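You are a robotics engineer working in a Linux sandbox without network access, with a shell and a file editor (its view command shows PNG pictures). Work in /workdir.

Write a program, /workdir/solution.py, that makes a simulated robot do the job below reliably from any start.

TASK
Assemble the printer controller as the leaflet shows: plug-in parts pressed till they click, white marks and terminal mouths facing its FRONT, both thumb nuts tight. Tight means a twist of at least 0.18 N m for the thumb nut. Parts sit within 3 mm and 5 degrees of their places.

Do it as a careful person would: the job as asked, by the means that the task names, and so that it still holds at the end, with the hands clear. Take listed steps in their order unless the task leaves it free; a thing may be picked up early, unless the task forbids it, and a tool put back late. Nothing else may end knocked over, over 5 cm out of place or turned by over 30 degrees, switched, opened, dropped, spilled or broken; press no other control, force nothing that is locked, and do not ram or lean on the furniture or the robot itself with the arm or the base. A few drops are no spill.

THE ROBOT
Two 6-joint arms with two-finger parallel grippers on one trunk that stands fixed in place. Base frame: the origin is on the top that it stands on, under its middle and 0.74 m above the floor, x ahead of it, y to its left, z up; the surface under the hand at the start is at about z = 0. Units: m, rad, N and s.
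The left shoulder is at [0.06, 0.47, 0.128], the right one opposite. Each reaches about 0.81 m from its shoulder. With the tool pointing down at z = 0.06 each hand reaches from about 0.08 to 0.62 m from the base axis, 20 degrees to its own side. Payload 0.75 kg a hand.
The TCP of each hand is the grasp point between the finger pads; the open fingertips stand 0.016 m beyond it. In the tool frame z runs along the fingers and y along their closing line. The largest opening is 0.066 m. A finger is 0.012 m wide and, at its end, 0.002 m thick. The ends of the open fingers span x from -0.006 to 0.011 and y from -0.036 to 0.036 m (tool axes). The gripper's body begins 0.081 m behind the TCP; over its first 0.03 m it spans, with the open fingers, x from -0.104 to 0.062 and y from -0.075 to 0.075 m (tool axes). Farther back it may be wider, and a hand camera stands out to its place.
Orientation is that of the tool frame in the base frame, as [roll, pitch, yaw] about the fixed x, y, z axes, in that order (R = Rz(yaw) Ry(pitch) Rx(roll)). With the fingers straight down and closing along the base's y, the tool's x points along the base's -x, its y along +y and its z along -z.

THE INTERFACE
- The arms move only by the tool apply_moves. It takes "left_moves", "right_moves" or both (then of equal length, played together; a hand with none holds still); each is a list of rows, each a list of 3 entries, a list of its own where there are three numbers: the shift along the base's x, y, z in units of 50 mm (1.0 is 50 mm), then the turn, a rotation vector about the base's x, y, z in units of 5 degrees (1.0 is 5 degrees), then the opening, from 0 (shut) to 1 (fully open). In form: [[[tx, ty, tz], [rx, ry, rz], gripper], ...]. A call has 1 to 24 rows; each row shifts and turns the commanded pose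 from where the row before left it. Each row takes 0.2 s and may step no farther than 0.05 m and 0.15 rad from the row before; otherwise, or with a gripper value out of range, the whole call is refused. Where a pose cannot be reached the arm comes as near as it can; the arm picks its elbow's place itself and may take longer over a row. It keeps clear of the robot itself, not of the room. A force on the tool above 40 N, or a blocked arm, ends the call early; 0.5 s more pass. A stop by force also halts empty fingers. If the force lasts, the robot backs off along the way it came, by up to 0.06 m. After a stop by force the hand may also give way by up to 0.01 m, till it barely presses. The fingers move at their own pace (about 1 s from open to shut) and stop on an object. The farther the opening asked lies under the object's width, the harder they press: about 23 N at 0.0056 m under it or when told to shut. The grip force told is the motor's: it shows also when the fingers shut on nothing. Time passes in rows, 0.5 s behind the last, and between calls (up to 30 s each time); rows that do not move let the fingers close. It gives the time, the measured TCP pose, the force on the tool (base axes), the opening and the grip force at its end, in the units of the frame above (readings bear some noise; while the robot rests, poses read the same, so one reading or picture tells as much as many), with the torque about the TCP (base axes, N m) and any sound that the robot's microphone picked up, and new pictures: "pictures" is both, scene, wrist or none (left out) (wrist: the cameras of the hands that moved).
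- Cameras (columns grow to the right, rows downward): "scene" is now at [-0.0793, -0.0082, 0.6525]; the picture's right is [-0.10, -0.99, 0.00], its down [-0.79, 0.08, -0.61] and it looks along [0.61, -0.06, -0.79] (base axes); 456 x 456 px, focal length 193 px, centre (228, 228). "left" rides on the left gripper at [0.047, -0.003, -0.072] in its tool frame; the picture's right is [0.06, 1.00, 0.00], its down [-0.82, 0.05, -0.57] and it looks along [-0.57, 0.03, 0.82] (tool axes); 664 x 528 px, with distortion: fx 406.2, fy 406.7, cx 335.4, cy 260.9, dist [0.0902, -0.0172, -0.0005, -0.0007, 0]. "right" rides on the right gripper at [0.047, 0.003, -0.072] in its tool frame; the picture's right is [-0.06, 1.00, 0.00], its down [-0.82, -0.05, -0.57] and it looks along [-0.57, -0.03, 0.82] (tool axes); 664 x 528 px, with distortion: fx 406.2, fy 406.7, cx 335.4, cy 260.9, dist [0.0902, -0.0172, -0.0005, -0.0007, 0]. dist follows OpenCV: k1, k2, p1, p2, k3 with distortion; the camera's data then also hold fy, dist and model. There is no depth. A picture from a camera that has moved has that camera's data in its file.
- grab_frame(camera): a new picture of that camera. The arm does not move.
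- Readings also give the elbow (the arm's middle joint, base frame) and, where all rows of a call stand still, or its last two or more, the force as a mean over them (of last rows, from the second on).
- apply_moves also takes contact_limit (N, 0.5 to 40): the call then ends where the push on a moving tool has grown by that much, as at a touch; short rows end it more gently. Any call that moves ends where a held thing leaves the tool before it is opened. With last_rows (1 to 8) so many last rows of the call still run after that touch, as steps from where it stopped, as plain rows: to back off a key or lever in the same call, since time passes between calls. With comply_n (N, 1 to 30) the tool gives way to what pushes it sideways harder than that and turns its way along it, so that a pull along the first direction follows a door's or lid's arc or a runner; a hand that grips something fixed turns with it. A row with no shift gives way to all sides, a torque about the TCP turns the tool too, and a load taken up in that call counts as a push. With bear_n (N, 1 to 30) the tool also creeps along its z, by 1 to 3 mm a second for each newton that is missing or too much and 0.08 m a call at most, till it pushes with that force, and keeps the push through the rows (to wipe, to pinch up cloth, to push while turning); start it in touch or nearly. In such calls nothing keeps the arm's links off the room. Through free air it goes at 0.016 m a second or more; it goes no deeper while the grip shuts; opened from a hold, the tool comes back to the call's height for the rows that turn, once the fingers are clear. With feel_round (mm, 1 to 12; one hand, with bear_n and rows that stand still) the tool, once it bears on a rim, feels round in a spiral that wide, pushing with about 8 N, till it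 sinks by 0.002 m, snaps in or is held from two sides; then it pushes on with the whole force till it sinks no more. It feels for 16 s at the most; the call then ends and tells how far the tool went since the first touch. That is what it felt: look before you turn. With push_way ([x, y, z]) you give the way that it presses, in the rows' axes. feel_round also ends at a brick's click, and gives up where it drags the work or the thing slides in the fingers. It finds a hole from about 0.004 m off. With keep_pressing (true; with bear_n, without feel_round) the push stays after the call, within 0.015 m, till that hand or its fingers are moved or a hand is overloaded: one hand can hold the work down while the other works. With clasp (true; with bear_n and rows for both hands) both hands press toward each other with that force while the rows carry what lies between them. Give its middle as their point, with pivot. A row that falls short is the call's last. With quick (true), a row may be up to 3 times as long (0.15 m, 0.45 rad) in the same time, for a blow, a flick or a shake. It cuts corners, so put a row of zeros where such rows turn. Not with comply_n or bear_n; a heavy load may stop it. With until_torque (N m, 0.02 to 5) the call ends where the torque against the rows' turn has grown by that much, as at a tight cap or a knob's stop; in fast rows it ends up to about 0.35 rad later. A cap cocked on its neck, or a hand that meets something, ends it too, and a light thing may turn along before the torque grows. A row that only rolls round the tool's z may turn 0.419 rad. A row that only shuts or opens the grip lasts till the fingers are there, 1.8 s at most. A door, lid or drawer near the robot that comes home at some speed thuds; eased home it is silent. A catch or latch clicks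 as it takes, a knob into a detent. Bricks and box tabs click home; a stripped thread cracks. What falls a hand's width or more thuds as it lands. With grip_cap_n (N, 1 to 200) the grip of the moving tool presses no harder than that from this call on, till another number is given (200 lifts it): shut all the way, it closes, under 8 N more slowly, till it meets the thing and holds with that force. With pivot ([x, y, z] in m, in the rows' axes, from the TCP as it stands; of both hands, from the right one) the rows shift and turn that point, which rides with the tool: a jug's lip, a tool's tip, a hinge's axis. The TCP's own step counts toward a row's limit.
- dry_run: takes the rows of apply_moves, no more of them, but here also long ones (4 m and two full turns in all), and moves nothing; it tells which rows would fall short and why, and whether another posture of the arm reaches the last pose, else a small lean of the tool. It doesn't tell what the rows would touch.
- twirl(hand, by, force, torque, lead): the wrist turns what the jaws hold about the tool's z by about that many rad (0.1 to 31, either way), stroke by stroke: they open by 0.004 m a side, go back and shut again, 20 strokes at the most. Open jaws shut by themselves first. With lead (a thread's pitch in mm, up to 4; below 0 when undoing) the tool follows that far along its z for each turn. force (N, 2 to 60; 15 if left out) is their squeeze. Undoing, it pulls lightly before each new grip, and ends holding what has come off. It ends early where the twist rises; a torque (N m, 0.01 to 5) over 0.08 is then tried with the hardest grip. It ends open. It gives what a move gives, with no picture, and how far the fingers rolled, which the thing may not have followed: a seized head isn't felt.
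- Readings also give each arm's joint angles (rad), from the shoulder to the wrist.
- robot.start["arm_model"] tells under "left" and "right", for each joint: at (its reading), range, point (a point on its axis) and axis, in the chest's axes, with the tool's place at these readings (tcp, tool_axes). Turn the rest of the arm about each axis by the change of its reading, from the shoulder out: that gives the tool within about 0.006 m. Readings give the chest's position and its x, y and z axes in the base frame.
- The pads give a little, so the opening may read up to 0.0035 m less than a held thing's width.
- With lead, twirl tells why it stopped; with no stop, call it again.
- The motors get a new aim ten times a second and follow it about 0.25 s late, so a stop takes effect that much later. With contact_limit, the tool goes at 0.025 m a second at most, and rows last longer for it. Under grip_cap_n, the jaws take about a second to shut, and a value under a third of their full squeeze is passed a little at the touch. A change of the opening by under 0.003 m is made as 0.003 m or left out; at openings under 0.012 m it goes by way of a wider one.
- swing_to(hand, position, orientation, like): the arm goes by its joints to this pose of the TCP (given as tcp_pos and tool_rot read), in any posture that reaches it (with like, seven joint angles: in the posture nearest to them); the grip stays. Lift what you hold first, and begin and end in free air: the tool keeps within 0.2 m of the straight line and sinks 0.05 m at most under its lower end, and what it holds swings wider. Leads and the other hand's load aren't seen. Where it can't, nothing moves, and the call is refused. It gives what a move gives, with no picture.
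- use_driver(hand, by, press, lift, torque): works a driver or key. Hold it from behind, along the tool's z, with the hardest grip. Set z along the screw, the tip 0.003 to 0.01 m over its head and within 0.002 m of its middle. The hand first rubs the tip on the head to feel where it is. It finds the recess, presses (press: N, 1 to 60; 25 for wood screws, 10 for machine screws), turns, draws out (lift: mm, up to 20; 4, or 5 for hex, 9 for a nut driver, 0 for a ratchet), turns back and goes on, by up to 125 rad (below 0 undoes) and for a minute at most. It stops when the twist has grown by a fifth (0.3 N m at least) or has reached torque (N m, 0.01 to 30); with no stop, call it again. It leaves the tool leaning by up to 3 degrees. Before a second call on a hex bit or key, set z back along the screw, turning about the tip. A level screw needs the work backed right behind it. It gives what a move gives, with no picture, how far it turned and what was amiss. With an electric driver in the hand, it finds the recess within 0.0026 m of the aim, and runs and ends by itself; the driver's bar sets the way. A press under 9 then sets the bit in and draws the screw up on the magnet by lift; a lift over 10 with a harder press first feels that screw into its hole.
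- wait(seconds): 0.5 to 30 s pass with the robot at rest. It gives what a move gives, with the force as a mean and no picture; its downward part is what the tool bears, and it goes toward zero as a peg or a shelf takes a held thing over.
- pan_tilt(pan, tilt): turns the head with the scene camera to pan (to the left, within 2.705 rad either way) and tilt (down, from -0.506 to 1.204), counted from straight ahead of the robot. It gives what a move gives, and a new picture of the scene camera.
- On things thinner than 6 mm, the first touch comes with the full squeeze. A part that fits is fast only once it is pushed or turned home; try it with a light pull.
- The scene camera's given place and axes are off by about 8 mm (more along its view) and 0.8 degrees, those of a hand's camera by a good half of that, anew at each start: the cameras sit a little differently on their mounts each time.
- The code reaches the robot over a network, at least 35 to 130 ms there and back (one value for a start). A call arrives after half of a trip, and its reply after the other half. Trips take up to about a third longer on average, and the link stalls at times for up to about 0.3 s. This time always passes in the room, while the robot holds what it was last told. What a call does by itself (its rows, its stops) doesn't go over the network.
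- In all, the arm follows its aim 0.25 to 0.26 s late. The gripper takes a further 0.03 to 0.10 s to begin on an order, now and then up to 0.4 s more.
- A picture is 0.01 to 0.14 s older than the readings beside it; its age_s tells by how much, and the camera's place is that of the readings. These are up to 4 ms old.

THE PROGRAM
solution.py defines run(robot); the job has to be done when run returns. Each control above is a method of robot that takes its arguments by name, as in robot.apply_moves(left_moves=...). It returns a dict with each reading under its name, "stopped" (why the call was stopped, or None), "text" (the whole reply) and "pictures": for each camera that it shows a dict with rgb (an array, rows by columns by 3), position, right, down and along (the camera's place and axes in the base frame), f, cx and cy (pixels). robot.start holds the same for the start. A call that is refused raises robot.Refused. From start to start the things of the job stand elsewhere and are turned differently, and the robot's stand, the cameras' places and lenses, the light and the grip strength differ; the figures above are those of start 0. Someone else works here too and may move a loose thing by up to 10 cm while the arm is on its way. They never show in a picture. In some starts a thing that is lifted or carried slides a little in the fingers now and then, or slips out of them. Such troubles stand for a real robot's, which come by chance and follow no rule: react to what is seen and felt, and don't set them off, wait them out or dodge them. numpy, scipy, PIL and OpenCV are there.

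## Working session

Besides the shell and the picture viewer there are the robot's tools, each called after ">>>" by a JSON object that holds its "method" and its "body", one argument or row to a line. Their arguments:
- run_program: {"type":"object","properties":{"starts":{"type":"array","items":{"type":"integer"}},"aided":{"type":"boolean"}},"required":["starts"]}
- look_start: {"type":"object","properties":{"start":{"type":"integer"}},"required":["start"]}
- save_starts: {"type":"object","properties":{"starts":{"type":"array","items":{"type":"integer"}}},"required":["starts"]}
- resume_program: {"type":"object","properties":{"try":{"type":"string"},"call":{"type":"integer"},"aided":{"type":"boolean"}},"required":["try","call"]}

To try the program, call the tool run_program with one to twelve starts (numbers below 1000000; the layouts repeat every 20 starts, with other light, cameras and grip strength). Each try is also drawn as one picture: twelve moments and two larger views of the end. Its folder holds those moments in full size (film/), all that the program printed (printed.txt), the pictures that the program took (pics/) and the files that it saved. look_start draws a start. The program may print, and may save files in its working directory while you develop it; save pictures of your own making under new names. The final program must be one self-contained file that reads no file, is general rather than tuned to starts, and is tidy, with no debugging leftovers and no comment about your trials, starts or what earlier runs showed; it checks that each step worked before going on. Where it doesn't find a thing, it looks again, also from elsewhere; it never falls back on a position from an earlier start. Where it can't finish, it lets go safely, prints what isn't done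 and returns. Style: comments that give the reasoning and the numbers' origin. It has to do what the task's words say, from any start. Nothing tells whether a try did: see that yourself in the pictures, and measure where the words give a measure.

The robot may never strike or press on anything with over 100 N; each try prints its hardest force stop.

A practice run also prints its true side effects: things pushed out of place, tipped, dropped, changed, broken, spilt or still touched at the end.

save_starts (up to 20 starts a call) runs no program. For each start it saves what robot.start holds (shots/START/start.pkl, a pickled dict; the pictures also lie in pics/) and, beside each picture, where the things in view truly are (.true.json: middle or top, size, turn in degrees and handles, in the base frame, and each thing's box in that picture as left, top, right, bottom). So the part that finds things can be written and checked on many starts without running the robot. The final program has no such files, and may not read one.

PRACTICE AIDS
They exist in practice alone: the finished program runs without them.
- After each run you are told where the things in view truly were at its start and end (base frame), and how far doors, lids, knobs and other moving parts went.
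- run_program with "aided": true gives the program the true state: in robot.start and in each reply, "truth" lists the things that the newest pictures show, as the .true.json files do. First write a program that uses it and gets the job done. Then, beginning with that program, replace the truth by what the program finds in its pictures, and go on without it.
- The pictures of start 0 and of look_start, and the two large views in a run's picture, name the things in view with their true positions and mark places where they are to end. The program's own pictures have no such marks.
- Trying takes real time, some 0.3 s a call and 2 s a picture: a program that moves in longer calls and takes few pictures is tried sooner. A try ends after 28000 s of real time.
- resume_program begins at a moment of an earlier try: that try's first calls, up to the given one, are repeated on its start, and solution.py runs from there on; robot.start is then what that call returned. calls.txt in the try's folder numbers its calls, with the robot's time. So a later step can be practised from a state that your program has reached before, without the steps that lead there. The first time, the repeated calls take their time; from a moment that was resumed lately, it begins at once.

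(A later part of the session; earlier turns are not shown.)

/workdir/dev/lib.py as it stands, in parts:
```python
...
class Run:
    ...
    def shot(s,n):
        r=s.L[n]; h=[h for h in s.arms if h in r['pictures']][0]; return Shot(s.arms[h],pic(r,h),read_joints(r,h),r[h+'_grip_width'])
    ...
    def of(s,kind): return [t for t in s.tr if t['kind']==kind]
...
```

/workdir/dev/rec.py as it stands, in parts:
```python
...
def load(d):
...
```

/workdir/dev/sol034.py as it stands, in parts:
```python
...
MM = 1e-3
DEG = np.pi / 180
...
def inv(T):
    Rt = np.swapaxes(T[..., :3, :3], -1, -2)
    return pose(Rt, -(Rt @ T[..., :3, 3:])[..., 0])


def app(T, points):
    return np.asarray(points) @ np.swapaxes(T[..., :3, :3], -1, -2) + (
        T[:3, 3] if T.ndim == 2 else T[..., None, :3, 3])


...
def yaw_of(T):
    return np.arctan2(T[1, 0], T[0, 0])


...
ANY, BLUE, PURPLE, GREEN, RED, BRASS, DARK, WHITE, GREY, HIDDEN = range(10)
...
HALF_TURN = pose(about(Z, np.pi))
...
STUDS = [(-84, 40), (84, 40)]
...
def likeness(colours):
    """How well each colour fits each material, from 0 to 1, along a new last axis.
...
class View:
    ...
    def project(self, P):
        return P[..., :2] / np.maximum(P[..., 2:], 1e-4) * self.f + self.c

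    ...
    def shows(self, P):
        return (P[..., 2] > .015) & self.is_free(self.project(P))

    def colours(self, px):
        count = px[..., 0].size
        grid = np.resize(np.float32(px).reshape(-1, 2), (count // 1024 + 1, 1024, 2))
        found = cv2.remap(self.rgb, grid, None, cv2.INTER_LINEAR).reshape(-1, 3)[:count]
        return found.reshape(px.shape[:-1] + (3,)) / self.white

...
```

```bash
cd /workdir/dev; sed -n '/^def sight_landmarks/,/^def /p' ../src/f_calibration.py; sed -n '/^def overview/,/^def find_leaflet/p' ../src/e_overview.py; python - <<'EOF'
from lib import *
for d in sorted(glob.glob('/workdir/runs/034*')+glob.glob('/workdir/runs/030*')):
    R=Run(d); c=R.of('calibrated')[0]; t=[u for u in R.L[0].get('truth',[]) if 'chassis' in u['name']]
    f=R.of('found')[0]
    print(d[14:],c['votes'],'chassis yaw %.0f'%(yaw_of(c['places']['chassis'])/DEG),'true',t and t[0]['yaw'],'found a %.2f'%f['agreed'])
EOF
```

```text
def sight_landmarks(shot, places, votes, rough):
    """Sightings of the large things in one picture.

    With a rough arm the picture is first swung until their colours fall into
    place. Each is tried both ways round; votes count which way fitted better.
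    """
    changes = [np.eye(4)]
    if rough:
        swing = np.arange(-10, 10.1, .8) * DEG
        things = [(LANDMARKS[name], T) for name, T in places.items()]
        changes += best_changes(shot, things, pose(rot(grid(swing, swing, swing[::2]))), 2)
    tried = []
    for change in changes:
        found = {}
        for name, T in places.items():
            ways = [T, T @ HALF_TURN] if abs(votes[name]) < 200 and name != "bridge" else [T]
            found[name] = [Fit(LANDMARKS[name], [shot], shot.T @ change @ inv(shot.T) @ way,
                               (12, 8, 5, 3, 2) if rough else (5, 3, 2), (.01, .04)) for way in ways]
        tried.append((sum(max(0, *(fit.merit for fit in fits)) for fits in found.values()), found))
    sightings = []
    for name, fits in max(tried, key=lambda t: t[0])[1].items():
        best = max(fits, key=lambda fit: fit.merit)
        if best.count > 50 and best.agreed > .55:
            votes[name] += fits[0].merit - fits[-1].merit
            if best is not fits[0]:
                best.T = best.T @ HALF_TURN
            sightings.append(Sighting(name, shot, best))
    return sightings
def overview(picture):
    """Rough poses of the large things from the head camera, or None; half turns are left open."""
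    near, tried = (TABLE_X[:, None] < .56) & (abs(TABLE_Y) < .46), []
    for farther in (-.04, -.02, 0, .02, .04):       # the camera's place is least sure along its view
        view = View(picture, given_pose(picture) @ pose(p=farther * Z))
        colours = laid_flat(view, KIT_TOP)
        tint = colours / (colours.sum(2, keepdims=True) + .05)
        # About half of what lies within reach is wooden table, the warmer half.
        warmth = tint[..., 0] - tint[..., 2]
        table = np.median(tint[near & (warmth > np.percentile(warmth[near], 60))], 0)
        tried.append((*oblong_in(ramp(norm(tint - table), .03, .06), 740, 300, KIT_TOP), view, colours))
    merit, kit, view, colours = max(tried, key=lambda t: t[0])
    out = (abs(app(inv(kit), grid(TABLE_X, TABLE_Y, [0]))[:, :2]) - [.37, .15]).max(1).reshape(near.shape)
    view.white = view.white * bare_colour(colours[out < 0])
    view.T = kit @ inv(Fit(Solid(KIT[:1], 4), [view], kit, (4, 3, 2), (.01, .02)).T) @ view.T
    fits = likeness(laid_flat(view, .02)) * (out < .08)[..., None]
    found = {"kit": (merit, kit), "chassis": oblong_in(fits[..., DARK], 216, 148, KIT_TOP),
             "board": oblong_in(fits[..., GREEN], 192, 124, .021),
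             "bridge": oblong_in(fits[..., RED] + fits[..., BRASS], 192, 44, .019)}
    if min(merit for merit, _ in found.values()) < .25:
        return None
    return view, {name: T for name, (_, T) in found.items()}


def find_leaflet(view, kit):
030_start20 {'kit': np.float64(618.0), 'chassis': np.float64(200.99999999999994), 'board': np.float64(1965.9999999999998), 'bridge': np.float64(0.0)} chassis yaw -84 true -84.0 found a 0.60
030_start23 {'kit': np.float64(833.0), 'chassis': np.float64(236.99999999999977), 'board': np.float64(2031.0), 'bridge': np.float64(0.0)} chassis yaw -91 true -90.0 found a 0.65
030_start24 {'kit': np.float64(661.0), 'chassis': np.float64(302.9999999999999), 'board': np.float64(364.0), 'bridge': np.float64(0.0)} chassis yaw -90 true -90.0 found a 0.61
030_start27 {'kit': np.float64(790.0), 'chassis': np.float64(284.9999999999996), 'board': np.float64(2075.0), 'bridge': np.float64(0.0)} chassis yaw -91 true -90.0 found a 0.60
030_start29 {'kit': np.float64(652.9999999999999), 'chassis': np.float64(447.9999999999999), 'board': np.float64(1618.9999999999998), 'bridge': np.float64(0.0)} chassis yaw -91 true -90.0 found a 0.68
030_start31 {'kit': np.float64(594.0), 'chassis': np.float64(252.00000000000006), 'board': np.float64(1712.9999999999998), 'bridge': np.float64(0.0)} chassis yaw -89 true -90.0 found a 0.65
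030_start32 {'kit': np.float64(594.0), 'chassis': np.float64(302.99999999999994), 'board': np.float64(290.00000000000006), 'bridge': np.float64(0.0)} chassis yaw -89 true -90.0 found a 0.72
030_start34 {'kit': np.float64(771.9999999999999), 'chassis': np.float64(208.00000000000028), 'board': np.float64(2112.0000000000005), 'bridge': np.float64(0.0)} chassis yaw -90 true -90.0 found a 0.65
030_start35 {'kit': np.float64(714.0000000000001), 'chassis': np.float64(258.0), 'board': np.float64(253.0), 'bridge': np.float64(0.0)} chassis yaw -90 true -90.0 found a 0.65
030_start39 {'kit': np.float64(741.0), 'chassis': np.float64(219.0000000000001), 'board': np.float64(2237.0), 'bridge': np.float64(0.0)} chassis yaw -90 true -90.0 found a 0.60
034_start33 {'kit': np.float64(813.0), 'chassis': np.float64(224.00000000000017), 'board': np.float64(1703.0), 'bridge': np.float64(0.0)} chassis yaw 79 true 79.0 found a 0.64
034_start36 {'kit': np.float64(755.9999999999999), 'chassis': np.float64(396.9999999999999), 'board': np.float64(1878.0000000000002), 'bridge': np.float64(0.0)} chassis yaw -90 true -90.0 found a 0.69
034_start38 {'kit': np.float64(605.0), 'chassis': np.float64(301.9999999999999), 'board': np.float64(2419.9999999999995), 'bridge': np.float64(0.0)} chassis yaw -89 true -90.0 found a 0.65
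034_start40 {'kit': np.float64(617.0), 'chassis': np.float64(259.9999999999999), 'board': np.float64(2189.0), 'bridge': np.float64(0.0)} chassis yaw -84 true -84.0 found a 0.63
034_start43 {'kit': np.float64(669.0), 'chassis': np.float64(317.9999999999998), 'board': np.float64(1033.0), 'bridge': np.float64(0.0)} chassis yaw -91 true -90.0 found a 0.61
034_start47 {'kit': np.float64(729.0), 'chassis': np.float64(286.9999999999999), 'board': np.float64(2013.0), 'bridge': np.float64(0.0)} chassis yaw -91 true -90.0 found a 0.63
034_start51 {'kit': np.float64(713.0000000000001), 'chassis': np.float64(237.99999999999963), 'board': np.float64(1875.0000000000002), 'bridge': np.float64(0.0)} chassis yaw -89 true -90.0 found a 0.60
034_start52 {'kit': np.float64(754.0), 'chassis': np.float64(233.00000000000006), 'board': np.float64(1792.9999999999998), 'bridge': np.float64(0.0)} chassis yaw 91 true -90.0 found a 0.56
034_start54 {'kit': np.float64(769.0), 'chassis': np.float64(205.00000000000017), 'board': np.float64(1813.0000000000002), 'bridge': np.float64(0.0)} chassis yaw -90 true -90.0 found a 0.67
034_start59 {'kit': np.float64(691.0), 'chassis': np.float64(238.99999999999983), 'board': np.float64(1723.9999999999998), 'bridge': np.float64(0.0)} chassis yaw -90 true -90.0 found a 0.66
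```

```bash
cd /workdir/dev; cat > v8.py <<'EOF'
from lib import *
ring=np.vstack([np.c_[np.add(stud,4.6*np.c_[np.cos(a),np.sin(a)]),np.full(12,13)] for stud in STUDS for a in [np.arange(12)*30*DEG]])*MM
for d in sorted(glob.glob('/workdir/runs/034*')+glob.glob('/workdir/runs/030*')):
    R=Run(d); c=R.of('calibrated')[0]; t=[u for u in R.L[0].get('truth',[]) if 'chassis' in u['name']][0]; T=c['places']['chassis']
    if np.cos(yaw_of(T)-t['yaw']*DEG)<0: T=T@HALF_TURN
    out=[[],[]]; lig=[[],[]]
    for n in [m for m in R.pics if m<=R.of('found')[0]['n']]:
        s=R.shot(n)
        for k,W in enumerate((T,T@HALF_TURN)):
            P=app(inv(s.T)@W,ring); P=P[s.shows(P)]
            if len(P): col=s.colours(s.project(P)); out[k]+=list(likeness(col)[:,BRASS]); lig[k]+=list(col[:,0]-col[:,2])
    print(d[14:],len(out[0]),len(out[1]),'brass %.2f %.2f'%tuple(map(np.mean,out)),'warm %.2f %.2f'%tuple(map(np.mean,lig)))
EOF
python v8.py
```

```text
030_start20 120 138 brass 0.07 0.00 warm 0.04 0.01
030_start23 191 171 brass 0.59 0.00 warm 0.46 0.01
030_start24 149 173 brass 0.63 0.00 warm 0.48 0.01
030_start27 190 202 brass 0.72 0.00 warm 0.43 0.03
030_start29 212 176 brass 0.63 0.00 warm 0.43 0.01
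030_start31 192 179 brass 0.57 0.00 warm 0.38 0.02
030_start32 194 189 brass 0.57 0.00 warm 0.45 0.02
030_start34 195 218 brass 0.58 0.00 warm 0.42 0.01
030_start35 124 182 brass 0.61 0.00 warm 0.42 0.00
030_start39 165 226 brass 0.59 0.00 warm 0.32 -0.01
034_start33 190 195 brass 0.50 0.00 warm 0.34 0.00
034_start36 175 163 brass 0.65 0.00 warm 0.44 0.02
034_start38 187 198 brass 0.62 0.00 warm 0.40 0.01
034_start40 114 144 brass 0.09 0.00 warm 0.06 0.00
034_start43 156 143 brass 0.65 0.00 warm 0.45 0.01
034_start47 177 209 brass 0.59 0.00 warm 0.43 0.03
034_start51 157 163 brass 0.57 0.00 warm 0.38 0.02
034_start52 169 205 brass 0.40 0.00 warm 0.27 0.01
034_start54 216 186 brass 0.61 0.00 warm 0.44 0.01
034_start59 159 170 brass 0.18 0.00 warm 0.10 0.02
```

```bash
cd /workdir/dev; python tv.py 034_start38 1586 1700 | cut -c1-130 | head -40; python - <<'EOF'
from lib import *
L=load('034_start38')
for r in L[1604:1650]:
    kw=r['kw']; h='right' if 'right_moves' in kw else 'left'
    b=[(u['tilt'],np.round(np.array(u['centre'])*1000,1).tolist(),u['yaw']) for u in r.get('truth',[]) if u['name']=='fan bridge' or 'chassis' in u['name']]
    print(r['n'],{k:v for k,v in kw.items() if k in('bear_n','pictures','feel_round')},len(kw.get(h+'_moves',[])),np.round(r[h+'_tcp_pos'],4)*1000,r[h+'_grip_width'],b)
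EOF
```

```text
1586 ckpt 15 3290.2
1586 seat 15 fan bridge
1592 move fan bridge left final cost 0.4 tilt 0 lean 15/15 w 40.0 gap 3.5 tip [0 2 8] y [-1  0  0] z [-0.  -0.3 -1. ]
1596 before [-0.1 0.0 0.6 | -0 -1 0] a 0.95 n 373 
1600 gripped 38.9 of 40.0 [-0.2  0.  -0.6]
1603 held [0.0 -0.0 0.1 | -0 -1 0] a 0.84 n 206 w 38.9 near 0.69
1605 held [0.2 -0.1 -0.0 | -0 0 0] a 0.94 n 249 w 38.9 near 0.50
1609 held [0.2 -0.1 0.0 | -0 0 0] a 0.95 n 249 w 38.9 near 0.49
1614 hover [0.3 -0.2 18.5 | -0 0 -0] 
1616 borne [1.5 0.5 16.1 | 0 -0 -0] 
1617 borne [-1.9 0.2 1.2 | 1 -3 -0] the left tool went since the first touch: [-0.0004, 0.0043, -0.0152] stopped in row 5 (left ha
1618 held [0.2 -0.1 -0.4 | 0 1 -1] a 0.86 n 346 w 38.9 near 0.32
1621 blocked ('owed', array([-0.  ,  0.  , -0.01])) ('gap', array([-0.  ,  0.  , -0.01,  0.  ,  0.01,  0.  ]))
1622 over [0.2 2.5 14.4 | 0 -0 -0] 
1623 down [0.5 4.2 14.2 | 1 -0 -1] 
1635 result [0.5 0.1 1.6 | 2 -0 0] a 0.37 col 0
1639 result [0.3 -0.1 16.1 | -1 1 0] a 0.26 col 0
1639 trouble the fan bridge is not in its seat
1643 level ('tilt', np.float64(0.3148)) ('agreed', np.float64(0.7478))
1651 found [42.3 33.6 -2.2 | -13 -2 -4] a 0.28 n 1001 
1655 found [45.6 -2.1 -24.2 | -4 -32 -0] a 0.37 n 1353 
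1655 trouble the bridge is not in sight
1660 level ('tilt', np.float64(0.1649)) ('agreed', np.float64(0.7509))
1668 found [0.2 -1.7 -3.3 | -1 2 1] a 0.38 n 1127 
1673 found [31.3 11.1 -0.9 | -1 -14 -0] a 0.34 n 1132 
1673 trouble the bridge is not in sight
1677 level ('tilt', np.float64(0.2618)) ('agreed', np.float64(0.7692))
1685 found [40.8 8.3 -2.6 | -12 -7 -2] a 0.34 n 1086 
1689 found [45.3 1.0 -22.9 | -3 -24 -1] a 0.37 n 1158 
1689 trouble the bridge is not in sight
1693 level ('tilt', np.float64(0.3198)) ('agreed', np.float64(0.7796))
1604 {} 15 [360.2 -16.7 113.2] 0.0389 [(0, [335.0, -5.0, 42.0], -96.0), (0, [374.0, -11.0, 100.0], -96.0)]
1605 {'pictures': 'wrist'} 1 [360.3 -16.8 113.2] 0.0389 [(0, [335.0, -5.0, 42.0], -96.0), (0, [374.0, -11.0, 100.0], -96.0)]
1606 {} 4 [360.7 -17.8 101.6] 0.0389 [(0, [335.0, -5.0, 42.0], -96.0), (0, [375.0, -12.0, 88.0], -96.0)]
1607 {} 2 [360.9 -15.6  97.2] 0.0389 [(0, [335.0, -5.0, 42.0], -96.0), (1, [375.0, -9.0, 84.0], -96.0)]
1608 {} 2 [361.3 -16.6 100.7] 0.0389 [(0, [335.0, -5.0, 42.0], -96.0), (0, [375.0, -11.0, 87.0], -96.0)]
1609 {'pictures': 'wrist'} 1 [361.3 -16.7 101. ] 0.0389 [(0, [335.0, -5.0, 42.0], -96.0), (0, [375.0, -11.0, 87.0], -96.0)]
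1610 {} 2 [361.6 -16.8  98.9] 0.0389 [(0, [335.0, -5.0, 42.0], -96.0), (0, [375.0, -11.0, 85.0], -96.0)]
1611 {} 2 [361.6 -16.8  98.7] 0.0389 [(0, [335.0, -5.0, 42.0], -96.0), (0, [375.0, -11.0, 85.0], -96.0)]
1612 {} 2 [360.8 -15.6  96.3] 0.0389 [(0, [335.0, -5.0, 42.0], -96.0), (1, [375.0, -9.0, 83.0], -96.0)]
1613 {} 2 [360.5 -15.3  96.8] 0.0389 [(0, [335.0, -5.0, 42.0], -96.0), (1, [374.0, -9.0, 83.0], -96.0)]
1614 {} 2 [360.3 -16.7  98.8] 0.0389 [(0, [335.0, -5.0, 42.0], -96.0), (1, [374.0, -11.0, 85.0], -96.0)]
1615 {} 6 [360.6 -17.7  96.5] 0.0389 [(0, [335.0, -5.0, 42.0], -96.0), (0, [374.0, -11.0, 83.0], -96.0)]
1616 {'bear_n': 5} 6 [360.6 -17.8  96.4] 0.0389 [(0, [335.0, -5.0, 42.0], -96.0), (0, [374.0, -12.0, 83.0], -96.0)]
1617 {'bear_n': 5, 'feel_round': 2.5} 5 [360.2 -13.1  81.7] 0.0389 [(0, [335.0, -5.0, 42.0], -96.0), (1, [374.0, -8.0, 69.0], -96.0)]
1618 {'pictures': 'wrist'} 1 [360.2 -13.1  81.7] 0.0389 [(0, [335.0, -5.0, 42.0], -96.0), (1, [374.0, -8.0, 69.0], -96.0)]
1619 {} 4 [361.4 -17.1  97.5] 0.0389 [(0, [335.0, -5.0, 42.0], -96.0), (2, [375.0, -11.0, 85.0], -95.0)]
1620 {} 2 [362.3 -17.   96.9] 0.0389 [(0, [335.0, -5.0, 42.0], -96.0), (2, [376.0, -11.0, 84.0], -95.0)]
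1621 {} 2 [362.8 -16.8  94.6] 0.0389 [(0, [335.0, -5.0, 42.0], -96.0), (1, [376.0, -11.0, 83.0], -96.0)]
1622 {} 2 [362.8 -16.7  94.7] 0.0389 [(0, [335.0, -5.0, 42.0], -96.0), (1, [376.0, -11.0, 83.0], -96.0)]
1623 {'bear_n': 4} 6 [364.2 -17.   94.4] 0.0389 [(0, [335.0, -5.0, 42.0], -96.0), (1, [378.0, -11.0, 82.0], -97.0)]
1624 {} 2 [362.8 -18.8  96.3] 0.0389 [(0, [335.0, -5.0, 42.0], -96.0), (1, [376.0, -13.0, 84.0], -97.0)]
1625 {} 1 [362.7 -18.7  96.5] 0.0438 [(0, [335.0, -5.0, 42.0], -96.0), (13, [378.0, -13.0, 83.0], -96.0)]
1626 {} 2 [362.2 -18.8  96.1] 0.0438 [(0, [335.0, -5.0, 42.0], -96.0), (10, [378.0, -13.0, 83.0], -97.0)]
1627 {} 2 [362.7 -18.4  96.2] 0.0438 [(0, [335.0, -5.0, 42.0], -96.0), (11, [378.0, -13.0, 83.0], -97.0)]
1628 {} 2 [363.3 -17.9  96.4] 0.0438 [(0, [335.0, -5.0, 42.0], -96.0), (14, [379.0, -13.0, 83.0], -97.0)]
1629 {} 2 [364.3 -17.5  96.6] 0.0438 [(0, [335.0, -5.0, 42.0], -96.0), (16, [380.0, -13.0, 82.0], -97.0)]
1630 {} 6 [360.8 -16.3 114. ] 0.0438 [(0, [335.0, -5.0, 42.0], -96.0), (148, [419.0, -14.0, 26.0], -97.0)]
1631 {} 3 [360.6 -16.3 122.6] 0.0438 [(0, [335.0, -5.0, 42.0], -96.0), (148, [419.0, -14.0, 26.0], -97.0)]
1632 {} 13 [375.9  25.5 178.6] 0.0658 [(0, [335.0, -5.0, 42.0], -96.0), (148, [419.0, -14.0, 26.0], -97.0)]
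1633 {'pictures': 'wrist'} 1 [375.8  25.6 178.7] 0.0658 [(0, [335.0, -5.0, 42.0], -96.0), (148, [419.0, -14.0, 26.0], -97.0)]
1634 {} 21 [329.5  -7.8 179.1] 0.0658 [(0, [335.0, -5.0, 42.0], -96.0), (148, [419.0, -14.0, 26.0], -97.0)]
1635 {'pictures': 'wrist'} 1 [329.4  -7.8 179. ] 0.0658 [(0, [335.0, -5.0, 42.0], -96.0), (148, [419.0, -14.0, 26.0], -97.0)]
1636 {} 7 [358.4  30.2 170. ] 0.0658 [(0, [335.0, -5.0, 42.0], -96.0), (148, [419.0, -14.0, 26.0], -97.0)]
1637 {'pictures': 'wrist'} 1 [358.4  30.2 170.2] 0.0658 [(0, [335.0, -5.0, 42.0], -96.0), (148, [419.0, -14.0, 26.0], -97.0)]
1638 {} 18 [320.  -25.7 176.1] 0.0658 [(0, [335.0, -5.0, 42.0], -96.0), (148, [419.0, -14.0, 26.0], -97.0)]
1639 {'pictures': 'wrist'} 1 [320.1 -25.9 176.1] 0.0658 [(0, [335.0, -5.0, 42.0], -96.0), (148, [419.0, -14.0, 26.0], -97.0)]
1640 {} 6 [255.3 -26.2 179.1] 0.0658 [(0, [335.0, -5.0, 42.0], -96.0), (148, [419.0, -14.0, 26.0], -97.0)]
1641 {'pictures': 'wrist'} 1 [255.2 -25.9 178.9] 0.0658 [(0, [335.0, -5.0, 42.0], -96.0), (148, [419.0, -14.0, 26.0], -97.0)]
1642 {} 21 [301.9  53.9 186.8] 0.0658 [(0, [335.0, -5.0, 42.0], -96.0), (148, [419.0, -14.0, 26.0], -97.0)]
1643 {'pictures': 'wrist'} 1 [301.8  54.  186.9] 0.0658 [(0, [335.0, -5.0, 42.0], -96.0), (148, [419.0, -14.0, 26.0], -97.0)]
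1644 {} 9 [312.4  59.5 173.8] 0.0658 [(0, [335.0, -5.0, 42.0], -96.0), (148, [419.0, -14.0, 26.0], -97.0)]
1645 {'pictures': 'wrist'} 1 [312.4  59.5 173.8] 0.0658 [(0, [335.0, -5.0, 42.0], -96.0), (148, [419.0, -14.0, 26.0], -97.0)]
1646 {} 17 [250.5 -30.9 164.3] 0.0658 [(0, [335.0, -5.0, 42.0], -96.0), (148, [419.0, -14.0, 26.0], -97.0)]
1647 {'pictures': 'wrist'} 1 [250.5 -31.1 164.4] 0.0658 [(0, [335.0, -5.0, 42.0], -96.0), (148, [419.0, -14.0, 26.0], -97.0)]
1648 {} 7 [298.7  -5.9 229.2] 0.0658 [(0, [335.0, -5.0, 42.0], -96.0), (148, [419.0, -14.0, 26.0], -97.0)]
1649 {'pictures': 'wrist'} 1 [298.6  -5.9 229.5] 0.0658 [(0, [335.0, -5.0, 42.0], -96.0), (148, [419.0, -14.0, 26.0], -97.0)]
```

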